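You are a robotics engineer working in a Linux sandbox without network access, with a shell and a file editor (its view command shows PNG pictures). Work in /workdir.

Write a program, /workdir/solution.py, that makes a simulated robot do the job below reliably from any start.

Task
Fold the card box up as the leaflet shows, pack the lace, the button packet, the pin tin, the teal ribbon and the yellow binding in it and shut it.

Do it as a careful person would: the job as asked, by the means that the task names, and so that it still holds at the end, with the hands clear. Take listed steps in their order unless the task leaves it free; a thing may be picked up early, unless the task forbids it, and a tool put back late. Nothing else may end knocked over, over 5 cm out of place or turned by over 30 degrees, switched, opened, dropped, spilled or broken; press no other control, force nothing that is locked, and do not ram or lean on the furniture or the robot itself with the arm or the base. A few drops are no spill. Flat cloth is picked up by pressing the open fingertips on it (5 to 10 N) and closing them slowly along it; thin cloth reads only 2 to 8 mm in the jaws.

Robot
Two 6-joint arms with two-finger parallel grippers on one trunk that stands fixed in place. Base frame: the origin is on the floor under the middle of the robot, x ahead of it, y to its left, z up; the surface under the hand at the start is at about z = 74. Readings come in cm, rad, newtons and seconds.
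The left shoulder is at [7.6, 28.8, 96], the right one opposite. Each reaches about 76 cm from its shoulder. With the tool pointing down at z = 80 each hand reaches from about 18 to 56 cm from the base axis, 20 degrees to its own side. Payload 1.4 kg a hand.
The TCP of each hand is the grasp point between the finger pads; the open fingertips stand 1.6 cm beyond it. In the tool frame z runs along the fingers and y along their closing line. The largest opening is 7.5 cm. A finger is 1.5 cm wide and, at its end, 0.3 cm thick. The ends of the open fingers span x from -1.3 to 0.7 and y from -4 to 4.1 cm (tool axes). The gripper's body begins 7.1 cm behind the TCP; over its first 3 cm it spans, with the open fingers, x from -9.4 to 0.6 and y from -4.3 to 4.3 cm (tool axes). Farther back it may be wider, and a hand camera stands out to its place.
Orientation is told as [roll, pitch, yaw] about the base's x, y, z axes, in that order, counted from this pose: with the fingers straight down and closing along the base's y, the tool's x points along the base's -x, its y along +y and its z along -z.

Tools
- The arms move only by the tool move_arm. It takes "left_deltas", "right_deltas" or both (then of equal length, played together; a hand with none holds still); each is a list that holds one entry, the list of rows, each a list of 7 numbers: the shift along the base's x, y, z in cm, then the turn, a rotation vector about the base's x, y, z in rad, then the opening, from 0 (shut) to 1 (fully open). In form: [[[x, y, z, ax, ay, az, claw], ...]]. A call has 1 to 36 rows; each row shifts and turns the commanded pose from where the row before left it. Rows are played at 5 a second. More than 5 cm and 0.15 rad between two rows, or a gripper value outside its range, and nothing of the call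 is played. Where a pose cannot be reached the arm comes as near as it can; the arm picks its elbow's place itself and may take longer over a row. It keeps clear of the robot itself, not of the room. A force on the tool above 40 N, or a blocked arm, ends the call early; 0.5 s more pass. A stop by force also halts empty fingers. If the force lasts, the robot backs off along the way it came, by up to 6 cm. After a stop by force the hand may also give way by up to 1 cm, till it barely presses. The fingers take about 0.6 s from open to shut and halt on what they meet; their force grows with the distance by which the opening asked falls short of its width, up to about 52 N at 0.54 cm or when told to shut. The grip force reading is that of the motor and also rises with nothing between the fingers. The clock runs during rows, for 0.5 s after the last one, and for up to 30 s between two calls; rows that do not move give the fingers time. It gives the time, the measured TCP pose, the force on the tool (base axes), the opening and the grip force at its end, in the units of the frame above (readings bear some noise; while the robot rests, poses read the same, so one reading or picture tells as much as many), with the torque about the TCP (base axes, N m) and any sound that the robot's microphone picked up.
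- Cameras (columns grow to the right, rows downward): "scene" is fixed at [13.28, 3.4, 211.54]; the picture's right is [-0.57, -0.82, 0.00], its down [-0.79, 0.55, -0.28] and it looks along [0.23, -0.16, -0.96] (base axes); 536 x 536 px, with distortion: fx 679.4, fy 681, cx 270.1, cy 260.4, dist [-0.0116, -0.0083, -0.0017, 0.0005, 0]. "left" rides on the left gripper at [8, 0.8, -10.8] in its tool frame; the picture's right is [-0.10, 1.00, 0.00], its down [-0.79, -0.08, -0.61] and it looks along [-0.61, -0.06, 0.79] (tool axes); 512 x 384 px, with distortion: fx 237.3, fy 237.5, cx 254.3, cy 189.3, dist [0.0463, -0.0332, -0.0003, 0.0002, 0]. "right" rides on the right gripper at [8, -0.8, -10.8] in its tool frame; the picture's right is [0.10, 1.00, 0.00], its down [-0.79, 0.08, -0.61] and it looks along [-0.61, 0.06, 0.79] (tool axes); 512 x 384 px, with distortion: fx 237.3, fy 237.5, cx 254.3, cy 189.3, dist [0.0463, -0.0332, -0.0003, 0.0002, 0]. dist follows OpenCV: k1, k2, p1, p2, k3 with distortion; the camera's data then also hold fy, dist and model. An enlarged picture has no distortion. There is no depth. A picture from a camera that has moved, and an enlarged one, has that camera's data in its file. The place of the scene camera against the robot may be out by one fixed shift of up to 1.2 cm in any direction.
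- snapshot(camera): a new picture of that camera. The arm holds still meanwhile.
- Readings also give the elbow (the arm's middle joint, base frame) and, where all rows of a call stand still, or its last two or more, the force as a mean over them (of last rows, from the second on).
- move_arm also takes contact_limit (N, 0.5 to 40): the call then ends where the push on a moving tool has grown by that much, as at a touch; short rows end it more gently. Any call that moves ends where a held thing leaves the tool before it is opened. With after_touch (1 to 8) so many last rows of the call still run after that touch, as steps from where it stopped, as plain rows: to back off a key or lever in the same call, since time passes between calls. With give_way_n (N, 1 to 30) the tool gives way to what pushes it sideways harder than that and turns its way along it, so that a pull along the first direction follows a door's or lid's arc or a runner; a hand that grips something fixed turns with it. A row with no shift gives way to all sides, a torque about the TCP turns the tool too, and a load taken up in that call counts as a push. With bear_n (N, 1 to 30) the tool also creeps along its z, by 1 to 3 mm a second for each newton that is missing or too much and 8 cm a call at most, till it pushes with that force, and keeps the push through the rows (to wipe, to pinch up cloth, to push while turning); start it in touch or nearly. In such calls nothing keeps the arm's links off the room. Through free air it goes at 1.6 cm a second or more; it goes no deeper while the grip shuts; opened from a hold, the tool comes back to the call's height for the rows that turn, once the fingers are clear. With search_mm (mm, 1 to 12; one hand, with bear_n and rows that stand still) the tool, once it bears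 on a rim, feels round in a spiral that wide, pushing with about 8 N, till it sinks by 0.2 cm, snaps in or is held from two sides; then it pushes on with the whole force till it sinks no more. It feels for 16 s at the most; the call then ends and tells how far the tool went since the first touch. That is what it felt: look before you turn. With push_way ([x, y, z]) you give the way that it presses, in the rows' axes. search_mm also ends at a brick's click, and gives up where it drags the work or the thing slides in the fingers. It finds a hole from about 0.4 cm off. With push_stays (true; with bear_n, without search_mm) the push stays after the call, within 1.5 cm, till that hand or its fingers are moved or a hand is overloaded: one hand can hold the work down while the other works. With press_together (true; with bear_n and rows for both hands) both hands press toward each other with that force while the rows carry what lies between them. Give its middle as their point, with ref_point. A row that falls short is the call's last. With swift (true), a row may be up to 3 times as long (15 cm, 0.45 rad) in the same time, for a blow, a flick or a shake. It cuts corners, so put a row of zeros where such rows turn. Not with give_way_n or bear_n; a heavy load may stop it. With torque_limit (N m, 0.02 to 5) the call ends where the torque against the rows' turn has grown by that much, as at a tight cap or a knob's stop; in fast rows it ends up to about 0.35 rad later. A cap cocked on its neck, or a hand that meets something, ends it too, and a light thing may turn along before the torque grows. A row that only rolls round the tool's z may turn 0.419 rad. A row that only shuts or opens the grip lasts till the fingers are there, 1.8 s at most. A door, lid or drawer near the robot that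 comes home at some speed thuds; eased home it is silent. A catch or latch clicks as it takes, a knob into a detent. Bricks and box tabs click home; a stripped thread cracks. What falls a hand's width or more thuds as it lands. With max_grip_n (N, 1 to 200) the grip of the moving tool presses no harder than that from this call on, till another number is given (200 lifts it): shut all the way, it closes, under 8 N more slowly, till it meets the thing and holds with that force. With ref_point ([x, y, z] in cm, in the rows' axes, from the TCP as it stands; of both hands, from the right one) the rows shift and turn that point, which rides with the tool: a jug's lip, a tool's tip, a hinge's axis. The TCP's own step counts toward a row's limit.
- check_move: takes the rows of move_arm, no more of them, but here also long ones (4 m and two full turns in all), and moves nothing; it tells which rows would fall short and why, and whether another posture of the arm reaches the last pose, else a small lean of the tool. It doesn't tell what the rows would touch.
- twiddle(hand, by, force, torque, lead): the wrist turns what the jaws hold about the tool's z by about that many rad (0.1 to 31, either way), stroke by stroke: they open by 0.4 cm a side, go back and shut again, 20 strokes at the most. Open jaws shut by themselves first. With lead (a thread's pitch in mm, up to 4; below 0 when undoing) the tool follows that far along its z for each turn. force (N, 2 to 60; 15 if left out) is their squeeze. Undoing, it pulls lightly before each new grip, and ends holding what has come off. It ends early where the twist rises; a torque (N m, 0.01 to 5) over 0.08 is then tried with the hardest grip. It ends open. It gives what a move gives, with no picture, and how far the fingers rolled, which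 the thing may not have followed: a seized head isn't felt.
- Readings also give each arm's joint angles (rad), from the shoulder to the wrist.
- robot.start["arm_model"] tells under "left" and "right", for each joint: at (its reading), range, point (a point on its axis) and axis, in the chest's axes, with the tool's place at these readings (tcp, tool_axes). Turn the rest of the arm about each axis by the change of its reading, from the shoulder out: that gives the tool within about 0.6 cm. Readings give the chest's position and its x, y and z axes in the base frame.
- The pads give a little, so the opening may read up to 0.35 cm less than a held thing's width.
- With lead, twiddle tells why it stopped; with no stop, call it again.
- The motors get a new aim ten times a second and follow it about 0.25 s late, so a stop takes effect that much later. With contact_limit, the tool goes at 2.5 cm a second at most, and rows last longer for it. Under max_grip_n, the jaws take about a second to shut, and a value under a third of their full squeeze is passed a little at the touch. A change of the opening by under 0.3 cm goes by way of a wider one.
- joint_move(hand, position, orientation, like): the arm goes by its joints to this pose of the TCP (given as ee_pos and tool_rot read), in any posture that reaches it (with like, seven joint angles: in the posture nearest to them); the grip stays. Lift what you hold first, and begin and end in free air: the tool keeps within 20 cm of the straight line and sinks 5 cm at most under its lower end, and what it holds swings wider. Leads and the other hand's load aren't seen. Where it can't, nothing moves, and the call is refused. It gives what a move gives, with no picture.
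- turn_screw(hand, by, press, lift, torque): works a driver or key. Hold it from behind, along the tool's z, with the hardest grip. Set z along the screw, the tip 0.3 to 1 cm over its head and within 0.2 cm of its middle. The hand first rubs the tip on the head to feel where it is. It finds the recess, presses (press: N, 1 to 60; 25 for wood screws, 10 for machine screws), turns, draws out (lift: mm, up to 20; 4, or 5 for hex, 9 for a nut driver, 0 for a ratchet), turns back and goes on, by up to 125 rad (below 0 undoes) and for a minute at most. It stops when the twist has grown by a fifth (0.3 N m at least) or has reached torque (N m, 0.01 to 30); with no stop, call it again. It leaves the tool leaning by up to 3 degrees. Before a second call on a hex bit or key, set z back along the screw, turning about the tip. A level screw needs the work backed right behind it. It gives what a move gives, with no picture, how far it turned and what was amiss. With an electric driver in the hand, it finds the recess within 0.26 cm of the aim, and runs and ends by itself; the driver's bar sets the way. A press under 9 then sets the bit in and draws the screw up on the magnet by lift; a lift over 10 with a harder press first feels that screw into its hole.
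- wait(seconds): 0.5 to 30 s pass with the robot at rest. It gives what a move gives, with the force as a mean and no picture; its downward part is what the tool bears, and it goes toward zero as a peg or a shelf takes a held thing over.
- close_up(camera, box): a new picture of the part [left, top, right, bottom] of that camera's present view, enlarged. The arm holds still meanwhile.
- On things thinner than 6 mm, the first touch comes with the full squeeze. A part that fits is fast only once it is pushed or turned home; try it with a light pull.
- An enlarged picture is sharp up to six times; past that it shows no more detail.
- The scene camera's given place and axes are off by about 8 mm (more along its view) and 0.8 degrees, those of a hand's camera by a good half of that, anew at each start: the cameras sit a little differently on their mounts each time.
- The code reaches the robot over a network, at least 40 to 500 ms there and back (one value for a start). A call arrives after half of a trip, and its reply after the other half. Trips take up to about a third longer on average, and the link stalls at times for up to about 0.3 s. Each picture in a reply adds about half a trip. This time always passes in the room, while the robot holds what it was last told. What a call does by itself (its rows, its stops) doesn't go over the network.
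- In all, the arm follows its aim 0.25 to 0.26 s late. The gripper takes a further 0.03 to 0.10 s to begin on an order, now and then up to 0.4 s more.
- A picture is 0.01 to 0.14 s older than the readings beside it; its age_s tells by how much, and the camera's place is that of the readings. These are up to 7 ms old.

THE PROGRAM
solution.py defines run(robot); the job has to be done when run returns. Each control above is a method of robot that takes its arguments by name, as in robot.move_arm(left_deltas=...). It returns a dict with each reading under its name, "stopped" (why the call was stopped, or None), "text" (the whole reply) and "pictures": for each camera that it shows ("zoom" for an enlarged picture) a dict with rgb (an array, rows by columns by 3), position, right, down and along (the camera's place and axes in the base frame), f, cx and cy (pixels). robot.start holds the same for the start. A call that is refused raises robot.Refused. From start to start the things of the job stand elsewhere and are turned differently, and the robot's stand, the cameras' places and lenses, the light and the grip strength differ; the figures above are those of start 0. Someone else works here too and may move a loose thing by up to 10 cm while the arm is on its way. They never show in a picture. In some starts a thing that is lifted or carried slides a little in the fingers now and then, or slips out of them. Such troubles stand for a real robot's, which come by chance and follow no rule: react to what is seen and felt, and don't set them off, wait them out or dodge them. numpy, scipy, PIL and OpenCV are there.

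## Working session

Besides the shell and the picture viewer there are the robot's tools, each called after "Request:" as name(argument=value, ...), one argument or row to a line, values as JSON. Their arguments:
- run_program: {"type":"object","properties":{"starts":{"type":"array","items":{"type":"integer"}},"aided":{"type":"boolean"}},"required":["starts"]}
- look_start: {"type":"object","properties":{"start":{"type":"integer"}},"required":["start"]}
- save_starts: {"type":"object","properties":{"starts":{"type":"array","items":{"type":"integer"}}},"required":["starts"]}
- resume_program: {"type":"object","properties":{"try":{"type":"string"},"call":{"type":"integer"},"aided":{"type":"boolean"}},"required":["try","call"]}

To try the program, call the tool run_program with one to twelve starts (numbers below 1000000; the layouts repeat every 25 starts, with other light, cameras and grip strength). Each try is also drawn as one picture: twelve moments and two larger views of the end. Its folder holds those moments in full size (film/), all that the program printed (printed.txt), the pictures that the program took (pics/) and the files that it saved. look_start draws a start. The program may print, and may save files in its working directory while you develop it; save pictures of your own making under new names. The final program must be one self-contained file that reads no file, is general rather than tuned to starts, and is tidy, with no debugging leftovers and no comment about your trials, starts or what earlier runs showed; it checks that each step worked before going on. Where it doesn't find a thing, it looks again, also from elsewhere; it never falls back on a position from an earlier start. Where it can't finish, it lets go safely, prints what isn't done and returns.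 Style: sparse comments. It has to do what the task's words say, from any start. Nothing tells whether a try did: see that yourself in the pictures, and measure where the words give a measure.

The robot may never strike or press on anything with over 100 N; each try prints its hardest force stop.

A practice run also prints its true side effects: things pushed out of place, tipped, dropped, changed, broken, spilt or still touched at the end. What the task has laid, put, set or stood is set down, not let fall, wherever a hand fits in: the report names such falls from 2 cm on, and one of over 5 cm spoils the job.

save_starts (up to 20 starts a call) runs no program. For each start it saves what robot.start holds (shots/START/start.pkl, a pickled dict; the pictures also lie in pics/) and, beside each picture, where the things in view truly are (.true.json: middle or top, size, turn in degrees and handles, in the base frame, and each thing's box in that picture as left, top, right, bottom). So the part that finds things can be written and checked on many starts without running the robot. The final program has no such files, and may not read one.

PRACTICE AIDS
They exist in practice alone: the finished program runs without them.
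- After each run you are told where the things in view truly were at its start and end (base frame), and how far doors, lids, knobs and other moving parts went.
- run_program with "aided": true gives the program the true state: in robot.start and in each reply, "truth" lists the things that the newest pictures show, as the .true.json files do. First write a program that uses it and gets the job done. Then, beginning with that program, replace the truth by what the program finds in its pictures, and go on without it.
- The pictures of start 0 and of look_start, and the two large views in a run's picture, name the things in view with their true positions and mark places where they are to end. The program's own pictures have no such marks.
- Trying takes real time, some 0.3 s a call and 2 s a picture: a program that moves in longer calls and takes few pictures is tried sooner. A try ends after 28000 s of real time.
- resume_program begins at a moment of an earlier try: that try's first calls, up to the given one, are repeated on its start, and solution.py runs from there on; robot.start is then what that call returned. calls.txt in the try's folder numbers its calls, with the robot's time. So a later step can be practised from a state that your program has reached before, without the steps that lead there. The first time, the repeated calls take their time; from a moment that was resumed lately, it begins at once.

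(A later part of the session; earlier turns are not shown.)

```bash
cd /workdir && cat src/e_lid.py src/f_pack.py src/g_job.py src/z_dev.py
```

```text
class Flap:
    """A wing or the flap of the standing lid, taken between the fingers."""

    def __init__(self, box, name, back=0.0):
        _, hinge, out, _ = PANELS[name]
        R, t = box.changed({'back': -back}).frames()['lid']
        self.out, self.normal, self.up = R @ (*out, 0), R @ Z, R @ Y
        self.point = R @ (hinge[0], 28.25 if name == 'flap' else 25.2, 0) + t

    def axes(self, a):
        return self.out * cos(a) + self.normal * sin(a), self.normal * cos(a) - self.out * sin(a)

    def wing(self, a, tilt, w, r=2.9, lift=0.0):
        """From above, the camera on the side of the crease."""
        radial, _ = self.axes(a)
        z, x = -self.up * cos(tilt) - radial * sin(tilt), self.up * sin(tilt) - radial * cos(tilt)
        return Pose.placing(1.6 * Z, self.point + r * radial + lift * self.up, np.c_[x, np.cross(z, x), z], w)

    def flap(self, a, tilt, w, side, along=0.0, r=1.3):
        radial, _ = self.axes(a)
        axis = np.cross(self.up, self.normal)
        z, x = -radial * cos(tilt) - axis * sin(tilt), side * (radial * sin(tilt) - axis * cos(tilt))
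        return Pose.placing(1.6 * Z, self.point + r * radial + along * axis, np.c_[x, np.cross(z, x), z], w)


class Lid(Hands):
    """Raises the back wall with the lid, folds the lid's wings and flap, and shuts the box."""

    def tray_pins(self):
        return self.pins([self.box.at(u, v, THICK) for u in (-3, 0, 3) for v in (-4.5, -2.5, 0)])

    def raise_back(self, name):
        rig, box = self.rig, self.box
        if box.angle[name] < 14:
            self.loosen(name, [(u, 10.9) for u in (-1.5, 0, 1.5)], SIDES, 52, 0, (-5.5, -4.5, -3.5))

        def behind(c, a):
            r, w = np.interp(a, [0, 15, 40, 70, 97, 120], [22.8, 22.3, 20.5, 19.5, 19, 17.5]), np.interp(a, [40, 90], [OPEN, 4])
            return c.pose(1, -r * cos(a), max(0.5, r * sin(a)), np.interp(a, [40, 95, 120], [-50, -35, -30]), w), c.tip(1, w), c.force(a, 0, 25 * (a > 10))
        creases = [Crease(box, name, along, camera, 0, 24.05) for along in (-3, 0, 3) for camera in (-1, 1)]
        arm, c, hold = self.pair([(0, rig.left, [behind(c, a) for a in (0, 40, 70, 97, 115)], c) for c in creases], self.tray_pins())
        start = behind(c, 0)[0]
        self.set_up(arm, start.shifted(3.5 * c.out), hold)
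        rig.go(arm, start.shifted(3.5 * c.out), start)
        rig.send(arm, [arm.pushing(*behind(c, a)) for a in (10, 20, 30, 40, 55, 70, 85, 97, 107, 115)], step=1.5, swing=0.08)
        trace(arm, c.tip(1, arm.width), 'raised')
        last = behind(c, 42)[0]
        rig.go(arm, *[behind(c, a)[0] for a in (100, 80, 65, 50)], last, last.shifted(-6 * last.R[:, 2]), step=2.5, swing=0.1)

    def twist(self, start, way, back, away):
        """Holds the tray with the right hand; the left one grips at the start, turns along the way, and lets go at the end of the way back."""
        rig = self.rig
        arm, _, hold = self.pair([(0, rig.left, [(pose, Z, 0 * Z) for pose in (start, *way[1::2])], None)], self.tray_pins())
        self.pin(rig.right, hold)
        rig.travel(arm, start.shifted(away[0]), rig.safe + 1)
        rig.go(arm, start)
        rig.settle(arm, start, 1)
        rig.send(arm, [arm.sent.opened(0)], hold=2, max_grip_n=200)
        trace(arm, 1.6 * Z, 'grip')
        if arm.width > 0.08:
            rig.go(arm, *way, step=1.0, swing=0.11)
            trace(arm, 1.6 * Z, 'twisted')
            rig.go(arm, *back, step=1.2, swing=0.12)
        end = arm.sent
        rig.send(arm, [end.opened(3.5)], snap=True, hold=2)
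        rig.send(arm, [end.opened(3.5).shifted(away[1])])

    def fold_wing(self, name):
        box, arm = self.box, self.rig.left
        flap, rise, far = Flap(box, name), 50 - box.angle['back'] - box.angle['lid'], name == 'far wing'
        rest = box.angle[name]

        def ease(a, tilt):
            return min(4, *(arm.slack(flap.wing(a, tilt, 5, lift=lift)) for lift in (0, 4))) - abs(a - rest) / 10 - abs(tilt - 10) / 30
        first, tilt = max(itertools.product(np.clip(rest + vec(0, 10, 20, 30, 40), 10, 90), (0, 10, 20, 30)), key=lambda k: ease(*k))

        def grip(a, w=0):
            raised = Flap(box, name, -np.interp(a, [first, 100, 150], [0, rise, rise - 8]))
            return raised.wing(a, np.interp(a, [max(40, first), 150], [tilt, 42 if far else 32]), w)
        way = [grip(a) for a in (45, 75, 105, 130, 145, 155, 163, 163 if far else 175) if a > first]
        self.twist(grip(first, 6), way, [grip(a) for a in (140, 110, 85)], (4 * flap.up, 6 * Flap(box, name, -rise).up))

    def fold_flap(self, name):
        box = self.box
        lean, first = box.angle['back'] + box.angle['lid'] - 35, max(0, box.angle[name])

        def grip(a, w=0, r=1.3):
            return Flap(box, name, np.interp(a, [first + 20, 100], [0, lean])).flap(a, -30, w, 1, 0, r)
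        self.twist(grip(first, 6), [grip(a) for a in (25, 50, 75, 100, 110) if a > first], [grip(85), grip(60)],
                   (grip(first, 0, 6).p - grip(first).p, grip(60, 0, 7).p - grip(60).p))

    def shut(self, name):
        """The left hand pushes the lid over while the right one stops the box; then the right one tucks the flap in."""
        rig, box, left, right = self.rig, self.box, self.rig.left, self.rig.right
        wide, start = 7.2, box.angle['back'] + box.angle['lid']

        def push(c, a, s=None, off=0.15):
            s, b = s or np.interp(a, [60, 75, 90, 110, 135], [13.5, 10, 7.5, 6.6, 6.2]), min(a, 90)
            pose = c.pose(-1, -4.8 * cos(b) - s * cos(a) - off * sin(a), 4.8 * sin(b) + s * sin(a) - off * cos(a),
                          np.interp(a, [90, 110, 135, 160], [-55, -50, -48, -38]), wide)
            return pose, c.tip(-1, wide), np.interp(a, [40, 90], [0, 24]) / s * (Z * cos(a) - c.out * sin(a))

        def corner(f, ajar, flap, r=2.9):
            d, top = ajar - flap, vec(16.3 - 12.3 * cos(ajar), 4.95 + 12.3 * sin(ajar))
            across = top - (16.3 - 15.29 * cos(ajar) - r * cos(d) + 0.15 * sin(d), 4.8 + 15.29 * sin(ajar) + r * sin(d) + 0.15 * cos(d))
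            force = np.interp(flap, [55, 110], [0, 13]) / r * (f.out * sin(d) - Z * cos(d)) - 1.5 * Z
            return f.pose(-1, *top, -bearing(across), norm(across)), f.tip(1, norm(across)), force

        def easiest(arm, crease, poses):
            options = [Crease(box, crease, 0, camera, lean, 1) for camera in (-1, 1) for lean in (-20, -10, 0, 10, 20)]
            return max(options, key=lambda c: min(map(arm.slack, poses(c))) - abs(c.lean) / 10)
        c = easiest(left, 'back', lambda c: [push(c, a)[0] for a in (start, 60, 90, 135, 160)])
        f = easiest(right, 'front', lambda f: [f.pose(0, -0.3, 3.3, -45, 0), corner(f, 30, 45)[0], corner(f, 10, 112)[0]])
        log('shut', c.camera, c.lean, f.camera, f.lean, [round(left.slack(push(c, a)[0]), 1) for a in (start, 60, 90, 135, 160)])
        stop, backstop = f.pose(0, -0.5, 3.3, -45, 0), c.pose(1, -0.2, 3.3, -50, wide)
        rig.travel(right, stop.shifted(f.out), TABLE + 8)
        rig.go(right, stop)
        rig.settle(right, stop, 1)
        right.holding = True
        first = push(c, start, 13.5, 2.5)[0]
        rig.travel(left, first.shifted(6 * c.out), rig.safe)
        rig.go(left, first)
        rig.send(left, [left.pushing(*push(c, a)) for a in (start + 5, 60, 75, 90, 105, 115, 125, 135, 145, 152) if a > start], step=1.5, swing=0.08)
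        trace(left, c.tip(-1, wide), 'pushed')
        top = corner(f, 31, 48)[0]
        rig.go(right, f.pose(0, -4, 4, -45, 0), f.pose(0, -5, 14, -35, 0), top.shifted(3 * Z), top, step=2.5)
        rig.go(left, backstop)
        rig.follow(right, [corner(f, 31, 60), corner(f, 31, 85)])
        rig.bear(left, backstop, c.tip(1, wide), -2.5 * c.out)
        rig.follow(right, [corner(f, *step) for step in ((31, 105), (29, 118), (24, 118), (19, 116), (15, 114), (11, 110, 2.4))])
        here = right.pose.opened(right.sent.w)
        rig.play({left: [left.order(backstop.shifted(0.3 * c.out))] * 2, right: [right.order(here), right.order(here.shifted(-4 * here.R[:, 2]))]}, step=1.0)
        trace(right, 1.6 * Z, 'off')
        self.press_lid(f)
        rig.go(left, left.pose.shifted(2 * c.out + 0.5 * Z).opened(wide))

    def press_lid(self, f):
        rig, arm = self.rig, self.rig.right
        flush = f.pose(0, 3.3, 4.95, -5, 0)
        rig.go(arm, arm.pose.opened(0).shifted(3 * Z), flush.shifted(6 * Z), snap=True)
        rig.go(arm, flush, step=0.8)
        for _ in range(3):
            above = (arm.pose.p - flush.p)[2]
            trace(arm, f.tip(0, 0), 'flush')
            if above > 0.12:
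                rig.send(arm, [arm.sent.shifted(-min(above, 0.6) * Z)], step=0.5)
        rig.let_up(arm, 4)


SLOTS = {'teal ribbon': (-5.35, -2.5), 'pin tin': (0, -2.5), 'yellow binding': (5.35, -2.5), 'lace': (-3.4, 3.8), 'button packet': (4.2, 3.8)}


def packed(item, box):
    u, v, _ = box.local(item.points()).T
    return np.abs(u).max() < 8.6 and -7.0 < v.min() and v.max() < 8.3


class Packer(Hands):
    """Moves the items: out of the way, within reach, or into the box."""

    def pinch(self, p, side, lean, w=0.0):
        """The hand with its pads round this point of the table."""
        R = attitude(side, side, lean)
        return Pose(vec(*(p - finger_section(R, 0.7).mean(0))[:2], p[2] + 0.2 - (R @ lowest(R))[2]), R, w)

    def slot(self, name, lean):
        return self.pinch(self.box.at(*SLOTS[name], THICK), self.box.yaw + 180, lean)

    def room(self, pose, name):
        points = np.vstack([hand_points(pose), pose.at((8.1, 0, -11.9)) - 2 * Z])
        return min([self.box.clearance(points)] + [item.distance(points) for item in self.place.items.values() if item.name != name])

    def grasp(self, item, leans, packing=False):
        """The best way to take the item: arm, camera side, lean, the width between the pads and the opening."""
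        options = []
        for arm, lean in itertools.product(self.rig.arms, leans):
            home, reach = bearing(arm.foot - item.p), arm.slack(self.slot(item.name, lean).shifted(8 * Z)) if packing else 9
            turns = np.arange(-90, 91, 22.5) + home - item.yaw if item.round else (0, 180) if item.size[0] > 6.5 else (0, 90, 180, 270)
            for t, spare in itertools.product(turns, (2.4, 1.2)):
                width = item.size[int(t % 180 == 0)]
                pose = self.pinch(item.p, item.yaw + t, lean, min(OPEN, width + spare))
                slack = min(arm.slack(pose), arm.slack(pose.shifted(5 * Z)), reach - 1)
                if slack > 1:
                    merit = min(slack, 3) + 4 * min(self.room(pose, item.name), 0.8) + spare - lean / 8 - width - abs(wrap(item.yaw + t - home)) / 90
                    options.append((merit - max(0, arm.sign * item.p[1]) / 5, arm, item.yaw + t, lean, width, pose.w))
        return max(options, key=lambda o: o[0])[1:] if options else None

    def sight(self, arm, item, over):
        """Looks at the item from the pose over it; None if it isn't there."""
        self.rig.travel(arm, over, self.height(arm.pose.p, over.p, 5))
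        view = self.place.eyes.view(arm.name)
        found = find_item([view], item.name, norm(PLAN - item.p, axis=2) < 14)
        seen(self.place, found, view, item)
        if found:
            self.place.items[item.name] = found
        return found

    def height(self, a, b, margin):
        """How high the fingertips must go to pass over the box between these points."""
        corners, line = self.box.corners(), np.linspace(a, b, 15)
        near = norm(corners[:, None, :2] - line[:, :2], axis=2).min(1) < 10 + margin
        return max([TABLE + 2.3, *corners[near, 2]]) + margin / 2

    def pick(self, item, leans, packing=False):
        """Takes the item and lifts it a little; gives the arm and the lean."""
        rig = self.rig
        for _ in range(3):
            if not (grasp := self.grasp(item, leans, packing)):
                return None
            arm, side, lean, width, w = grasp
            before, item = item, self.sight(arm, item, self.pinch(item.p, side, lean, OPEN).shifted(6.5 * Z))
            if item is None:
                return None
            swing = 0 if item.round else wrap(item.yaw - before.yaw, 180)
            pose = self.pinch(item.p + THICK * Z * (self.box.clearance(item.p, above=0) < 0.3), side + swing, lean, w)
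            if norm(item.p - before.p) < 2 and abs(swing) < 20 and arm.slack(pose) > 0.3:
                rig.go(arm, pose.shifted(3 * Z), step=2.5, snap=True)
                rig.settle(arm, pose.shifted(3 * Z), 1)
                low = rig.touch(arm, pose.shifted(-0.2 * Z), lowest(pose.R), 1.4)
                trace(arm, lowest(pose.R), 'low')
                if low.p[2] < pose.p[2] + 0.8:
                    pose = pose.shifted((low.p[2] + 0.15 - pose.p[2]) * Z)
                    rig.go(arm, pose)
                    rig.squeeze(arm, 18)
                    log('  picked', item.name, '%.2f of %.1f, level %.2f' % (arm.width, width, low.at(lowest(pose.R))[2] - TABLE))
                    if abs(arm.width - width + 0.1) < 0.55 and rig.go(arm, pose.shifted(1.5 * Z).opened(0), step=1.0):
                        return arm, lean
                    rig.go(arm, pose, snap=True, hold=2)
                rig.let_up(arm, 5)
                return None

    def put(self, arm, pose, width):
        """Carries the held item to the pose and sets it down; False if it is lost on the way."""
        rig = self.rig
        height = self.height(arm.pose.p, pose.p, 2)
        if gap(arm.bulk(pose), rig.other(arm).bulk(rig.other(arm).pose)) < 8:
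            rig.park(rig.other(arm))
        over = pose.shifted((1.2 if self.box.clearance(pose.p) > 9.5 else 2.2) * Z)
        way = rig.route(arm, over, height, 2.5)
        if way and rig.go(arm, *way, step=2.8, swing=0.1) and arm.width > width - 0.7:
            rig.settle(arm, over, 1)
            rig.go(arm, pose.shifted(1.0 * Z), step=1.0)
        else:
            log('  lost or stopped', way is None, arm.width)
            pose = None
        if arm.width > width - 0.7:
            here = arm.pose.opened(0)
            pose = pose or here.shifted((TABLE + 0.2 - here.at(lowest(here.R))[2]) * Z)
            rig.go(arm, rig.touch(arm, pose, lowest(pose.R), 1.4))
            trace(arm, lowest(pose.R), 'put')
        rig.send(arm, [arm.sent.opened(max(1.0, arm.width + 0.95))], snap=True, hold=2)
        rig.let_up(arm, 6)

    def free_spot(self, arm, item, lean):
        """The hand's pose at the nearest free place for the item that the work does not need."""
        place, options = self.place, []
        views = [place.eyes.view('scene'), *place.views[1:]]
        bare = sum(cv2.blur(view.plan(view.table * view.free), (15, 15)) for view in views)
        bare = bare / np.maximum(0.5, sum(cv2.blur(view.plan(view.free), (15, 15)) for view in views))
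        for p in PLAN[::4, ::4][(within((max(place.edge + 7, 28), -56), (56, 54)) & (bare > 0.8))[::4, ::4]]:
            there = Item(item.name, p, bearing(arm.foot - p))
< truncated lines 264-270 >
...ble('no free place for the ' + item.name)
        return max(options, key=lambda o: o[0])[1]

    def draw_near(self, item):
        """Presses two fingertips on an item that lies too far off to be gripped, and draws it toward the arm."""
        rig, arm = self.rig, min(self.rig.arms, key=lambda arm: norm(arm.foot - item.p))
        home = bearing(arm.foot - item.p)
        for lean in range(10, 51, 5):
            R = attitude(home, home, lean)
            if arm.slack(Pose.placing(lowest(R), item.p + 1.5 * Z, R)) > 1:
                break
        if item := self.sight(arm, item, Pose.placing(lowest(R), item.p + 7 * Z + 4 * heading(home), R, OPEN)):
            pose = Pose.placing(lowest(R), item.p + Item.HEIGHT * Z + 0.7 * heading(home), R, 2.0)
            others = [other.p for other in self.place.items.values() if other.name != item.name]
            pulls = [d * heading(home + a) for d in (5, 9, 13) for a in (-40, -20, 0, 20, 40)]

            def merit(pull):
                line = np.linspace(item.p, item.p + pull, 5)[1:]
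                room = min([self.box.clearance(line, above=0) - 5] + [norm(line - p, axis=1).min() - 7.5 for p in others])
                return 5 * min(room, 0.5) - max(44, norm((item.p + pull - arm.foot)[:2])) - norm(pull) / 10
            pull = max(pulls, key=merit)
            rig.go(arm, pose.shifted(2.5 * Z), snap=True)
            pose = rig.touch(arm, pose, lowest(R))
            rig.send(arm, [arm.pushing(pose.shifted(t * pull), lowest(R), 1.5 * t * unit(pull) - 4 * Z) for t in np.linspace(0, 1, 6)], step=1.0, swing=0.06)
            rig.let_up(arm, 5)
            self.place.items[item.name] = Item(item.name, item.p + pull, item.yaw)

    def set_aside(self, name):
        item, leans = self.place.items[name], (15, 25, 35, 45)
        if not (grasp := self.grasp(item, leans)):
            return self.draw_near(item)
        pose = self.free_spot(grasp[0], item, grasp[2])
        if held := self.pick(item, leans[leans.index(grasp[2]):][:1]):
            arm = held[0]
            self.put(arm, pose if arm is grasp[0] else self.pinch(self.place.items[name].p, bearing(arm.pose.R[:, 0]), held[1]), arm.width)

    def pack(self, name):
        item, leans = self.place.items[name], (15, 22, 30)
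        if not self.grasp(item, leans, True):
            return self.set_aside(name)
        if held := self.pick(item, leans, True):
            self.put(held[0], self.slot(name, held[1]), held[0].width)


def home_of(place, lid):
    """Where the box is best worked on: its near wall either overhangs the table's edge or lies well on the table."""
    if lid:
        return Box((39, -9), 11)
    return Box((min(38, place.edge + 11.5) if place.edge > 24.5 else max(38.5, place.edge + 16.3), -8), 0)


def in_the_way(item, place, margin=0.0):
    """Whether the item lies where the blank slides or the fingers work."""
    box, points, goal = place.box, item.points(), home_of(place, False)
    way = [Box(box.origin + t * (goal.origin - box.origin), box.yaw + t * (goal.yaw - box.yaw)) for t in (0.2, 0.4, 0.6, 0.8)]
    return (min(b.clearance(points, above=0) for b in (goal, home_of(place, True))) < 5 + margin or
            min(b.clearance(points, above=0) for b in way) < 0.7 + margin or box.clearance(points, above=0) < 3 * margin - 0.1)


EARS = ('far back ear', 'near back ear', 'near front ear', 'far front ear')
LID = ('back', 'lid')


def let_go(rig):
    """Opens whatever grips the card, and lifts hands that are still down."""
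    for arm in sorted(rig.arms, key=lambda arm: arm.holding):
        if arm.sent.w < 0.1 < arm.width:
            rig.send(arm, [arm.order(arm.pose.opened(arm.width + 2))], snap=True, hold=2)
    for arm in 2 * sorted(rig.arms, key=lambda arm: arm.holding):
        low = TABLE + 7 - arm.pose.at(finger_points(arm.width))[:, 2].min()
        if arm.holding or low > 1 or norm(arm.sent.p - arm.reading.p) > 1.5:
            rig.let_up(arm, max(2, low))


def prepare(place):
    """Finds everything, clears the working area, slides the blank into it, and calibrates the arms there."""
    rig = place.rig
    place.find_blank()
    place.find_items(SLOTS)
    if any(in_the_way(item, place) for item in place.items.values()):
        for arm in rig.arms:
            x, y = min(42, place.box.origin[0]), place.box.origin[1] + 6 - 10 * arm.sign
            place.calibrate(arm, [(x, y, camera, 0, 15, False) for camera in (65, -65)])
        place.pictures()
        place.find_items(SLOTS)
    mark('found', place)
    for _ in range(10):
        crowding = [name for name, item in place.items.items() if in_the_way(item, place)]
        if not crowding:
            break
        Packer(place).set_aside(crowding[0])
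        place.look()
        place.find_items(SLOTS)
        mark('cleared ' + crowding[0], place)
    for _ in range(4):
        goal = home_of(place, False)
        if norm(place.box.origin - goal.origin) < 1.2 and abs(place.box.yaw) < 3.5:
            break
        Hands(place).slide(goal)
        place.box = goal
        place.find_blank()
        mark('slid', place)
    for arm in rig.arms:
        stances = (((2, -4), 0, 0, 0, True), ((-2, 4), 85, 0, 12, False), ((5, 0), -85, 0, 15, True),
                   ((0, 12 - 14 * arm.sign), -45, -80, 35, False), ((4, 9 - 12 * arm.sign), 30, 70, 25, True))
        place.calibrate(arm, [(*place.box.at(*spot)[:2], *rest) for spot, *rest in stances])
    place.look()
    mark('calibrated', place)


def next_step(place, tries):
    """The first step that is not yet done: its method, its subject, the angles it should leave, and other panels it may move."""
    box, a, tray, lid = place.box, place.box.angle, Tray(place), Lid(place)
    locked = place.tabs >= 2 and a['front'] > 75
    if not locked:
        for wall in ('far wall', 'near wall'):
            if a[wall] < 55:
                return tray.wall, wall, {wall: 84}, [ear for ear in EARS if ear[0] == wall[0]]
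        for ear in EARS:
            if a[ear] < 68:
                return tray.fold_ear, ear, {ear: 84}, []
        if a['front'] < 28:
            return tray.raise_front, 'front', {'front': 45}, []
        for wall in SIDES:
            if a[wall] < (86, 80, 74, 0)[tries.get(('stand_wall', wall), 0)] and a['top'] < 45:
                return tray.stand_wall, wall, {wall: 85}, []
        return tray.lock_front, 'front', {'front': 90, 'top': 86, 'inner': 94}, []
    if a['back'] + a['lid'] > 165:
        return None
    if a['back'] < 22:
        return lid.raise_back, 'back', {'back': 39, 'lid': 8}, []
    for wing in ('near wing', 'far wing'):
        if a[wing] < 72:
            return lid.fold_wing, wing, {wing: 84}, LID
    if a['flap'] < 40:
        return lid.fold_flap, 'flap', {'flap': 55}, LID
    place.find_items(SLOTS)
    for name in SLOTS:
        if name not in place.items:
            raise Trouble('the %s is not found' % name)
        if not packed(place.items[name], box):
            return Packer(place).pack, name, {}, []
    return lid.shut, 'lid', {'back': 89, 'lid': 91, 'flap': 85, 'near wing': 88, 'far wing': 88, 'near back ear': 90, 'far back ear': 90}, []


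def work(place):
    tries = {}
    while step := next_step(place, tries):
        method, subject, expected, loose = step
        box, goal = place.box, home_of(place, place.tabs >= 2)
        if (norm(box.origin - goal.origin) > 2.5 or abs(box.yaw - goal.yaw) > 5.5) and box.angle['lid'] < 40:
            method, subject, expected, loose = Hands(place).slide if box.angle['far wall'] < 55 else Hands(place).drag, goal, {}, []
        key = method.__name__, subject if isinstance(subject, str) else sum(n for (_, name), n in tries.items() if isinstance(name, str))
        tries[key] = tries.get(key, 0) + 1
        if tries[key] > DEV.get('tries', 3):
            raise Trouble('%s %s does not succeed' % key)
        DEV['watch'] = [*expected, *loose]
        try:
            method(subject)
            if subject is goal:
                place.box = Box(goal.origin, goal.yaw, box.angle)
        except Trouble as trouble:
            log('TROUBLE', trouble)
            expected, loose = {}, [*expected, *loose]
        let_go(place.rig)
        place.look(expected, loose)
        mark('%s %s' % key, place)


def run(robot):
    place = start_place(robot)
    try:
        if not DEV.get('base'):
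            prepare(place)
        work(place)
        log('DONE')
    except Trouble as trouble:
        log('GIVEN UP', trouble)
        let_go(place.rig)
        print('Not done:', trouble)


np.set_printoptions(precision=2, suppress=True, linewidth=220)
def log(*a):
    with open('log.txt', 'a') as f:
        print(*a, file=f)
TRUE={'left side':'near wall','right side':'far wall','left front ear':'near front ear','right front ear':'far front ear','left back ear':'near back ear','right back ear':'far back ear','front wall':'front','wall top':'top','inner wall':'inner','back wall':'back','lid':'lid','left lid wing':'near wing','right lid wing':'far wing','lid flap':'flap'}
ABBR={'near wall':'nW','far wall':'fW','near front ear':'nF','far front ear':'fF','near back ear':'nB','far back ear':'fB','front':'F','top':'T','inner':'I','back':'B','lid':'L','near wing':'nw','far wing':'fw','flap':'fl'}
DEV={'rig':None,'true':None,'watch':[], 'seen':set()}
def truth_in(r):
    b=DEV['true']; DEV['seen']=set(); DEV.setdefault('fresh',set())
    for t in r.get('truth',[]):
        if t['name']=='card box':
            if b is None: b=DEV['true']=Box([0,0,74],0)
            b.origin=vec(t['centre'][0],t['centre'][1],74); b.yaw=t['yaw']; DEV['tilt']=(t.get('tilt'),t['centre'][2])
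    T={t['name']:t for t in r.get('truth',[])}
    for k,v in TRUE.items():
        if 'card box '+k in T and b is not None:
            b.angle[v]=T['card box '+k]['now']; DEV['seen'].add(v)
    DEV.setdefault('things',{}).update({k:v for k,v in T.items() if not k.startswith('card')})
def tstate(names=None):
    b=DEV['true']
    if b is None: return ''
    return '(%.1f %.1f %.0f%s) '%(*b.origin[:2],b.yaw,' tilt%s'%(DEV['tilt'],) if DEV['tilt'][0] else '')+' '.join('%s%.0f%s'%(ABBR[n],b.angle[n],'' if n in DEV['seen']|DEV['fresh'] else '?') for n in ABBR if (n in names if names else abs(b.angle[n])>1))
def trace(arm,point,tag='  .'):
    b=DEV['true']
    if b is not None and DEV.get('verbose',1): log(tag,arm.name[0],'tip',b.local(arm.pose.at(point)),'F',arm.felt(np.asarray(point,float))@b.R,'w%.2f lag%.2f %.1f'%(arm.width,np.abs(arm.lag()).max(),norm(arm.sent.p-arm.reading.p)),tstate(DEV['watch']))
_note=Rig.note
def note2(self,reply):
    if 'pictures' not in reply or not reply['pictures']: DEV['fresh']=set()
    truth_in(reply); DEV['fresh']|=DEV['seen']; DEV['calls']=DEV.get('calls',0)+1
    notes=[l for l in reply['text'].split('\n') if not l.startswith(('clock','left_','right_','chest')) and 'allow a turn' not in l and 'stops so far' not in l and 'picture' not in l and 'times; it has' not in l and l not in ('taken','')]
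    if notes: log('NOTE',[n[:170] for n in notes])
    return _note(self,reply)
Rig.note=note2
import pickle,glob,time,os,copy
def describe(b,names=None): return '(%.1f %.1f %.0f) '%(*b.origin[:2],b.yaw)+' '.join('%s%.0f'%(ABBR[n],b.angle[n]) for n in ABBR if abs(b.angle[n])>2.5)
def mark(tag,place):
    n=DEV.get('calls',0)+DEV.get('base',0); rig=place.rig; b=DEV['true']; e=place.eyes
    log('== %s | call %d t%.0f cpu%.0f'%(tag,n,rig.reply['clock'],time.process_time()),tstate() if b else describe(place.box))
    st={'arms':[(vars(a.sent),a.error) for a in rig.arms],'true':b and vars(b),'reply':{k:v for k,v in rig.reply.items() if k!='pictures'},'things':DEV.get('things'),
        'box':vars(place.box),'items':{k:(i.p,i.yaw) for k,i in place.items.items()},'edge':place.edge,'tabs':place.tabs,'mounts':e.mounts,'colour':e.colour,
        'overview':e.overview if not os.path.exists('overview.pkl') else None,'model':rig.robot.start['arm_model']}
    if st['overview'] is not None: pickle.dump(st['overview'],open('overview.pkl','wb')); st['overview']=None
    pickle.dump(st,open('state%d.pkl'%n,'wb'))
def start_place(robot):
    run=DEV.get('run')
    if run:
        d=glob.glob('/workdir/runs/%s'%run)[0]; S=pickle.load(open('%s/state%d.pkl'%(d,DEV['base']),'rb'))
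        for k,v in S['reply'].items(): robot.start.setdefault(k,v)
        robot.start['arm_model']=S['model']; robot.start['pictures']={'scene':pickle.load(open(d+'/overview.pkl','rb'))}
    place=Workplace(robot); rig=DEV['rig']=place.rig; DEV['place']=place; truth_in(robot.start)
    if run:
        for a,(s,e) in zip(rig.arms,S['arms']): a.sent=Pose(**s); a.error=e
        if S['true']: DEV['true']=Box([0,0,74],0); vars(DEV['true']).update(S['true']); DEV['tilt']=(0,0)
        DEV['things']=S['things']; vars(place.box).update(S['box']); place.items={k:Item(k,*v) for k,v in S['items'].items()}
        place.edge,place.tabs,place.eyes.mounts,place.eyes.colour=S['edge'],S['tabs'],S['mounts'],S['colour']
        place.look(); mark('resumed',place)
    return place
def looked(place,views,box,loose):
    b=DEV['true']; m=misfit(views,box); k=DEV['looks']=DEV.get('looks',0)+1
    if not DEV.get('dry'):
        pickle.dump({'views':[dict(source=v.source,pose=vars(v.pose),free=np.packbits(v.free>0),sum=v.checksum,colour=place.eyes.colour[v.source[0]]) for v in views],
                     'guess':vars(place.box),'loose':loose,'box':vars(box),'true':b and copy.deepcopy(vars(b)),'fresh':set(DEV['fresh']),'things':copy.deepcopy(DEV.get('things'))},open('look%d.pkl'%k,'wb'))
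    if b is None: log('   look%d mis %.2f'%(k,m),describe(box)); return box
    off={n:box.angle[n]-b.angle[n] for n in ABBR if n in DEV['fresh'] and abs(box.angle[n]-b.angle[n])>4.5}
    log('   look%d mis %.2f off %s %.1f'%(k,m,(box.origin-b.origin)[:2],box.yaw-b.yaw),' '.join('%s%+.0f'%(ABBR[n],d) for n,d in off.items()))
    if DEV.get('truth'):
        for n in off:
            if abs(off[n])>8: box.angle[n]=b.angle[n]
    return box
def seen(place,item,view=None,guess=None):
    if view is not None:
        k=DEV['sights']=DEV.get('sights',0)+1
        pickle.dump({'views':[dict(source=v.source,pose=vars(v.pose),free=np.packbits(v.free>0),sum=v.checksum,colour=place.eyes.colour[v.source[0]]) for v in [view]],
                     'guess':vars(guess),'item':item and vars(item),'box':vars(place.box),'true':DEV['true'] and copy.deepcopy(vars(DEV['true'])),'things':copy.deepcopy(DEV.get('things'))},open('sight%d.pkl'%k,'wb'))
    b=DEV['true']; t=item and DEV.get('things',{}).get(item.name)
    if t and b: log('   seen',item.name,place.box.local(item.p)[:2]-b.local(vec(*t['centre']))[:2],'' if item.round else '%.0f'%wrap(item.yaw-t['yaw'],180))
    elif not item: log('   not seen')
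_develop=Eyes.develop
def develop2(self,name,picture):
    v=_develop(self,name,picture); v.checksum=int(picture['rgb'][::7,::7].sum()); return v
Eyes.develop=develop2
```

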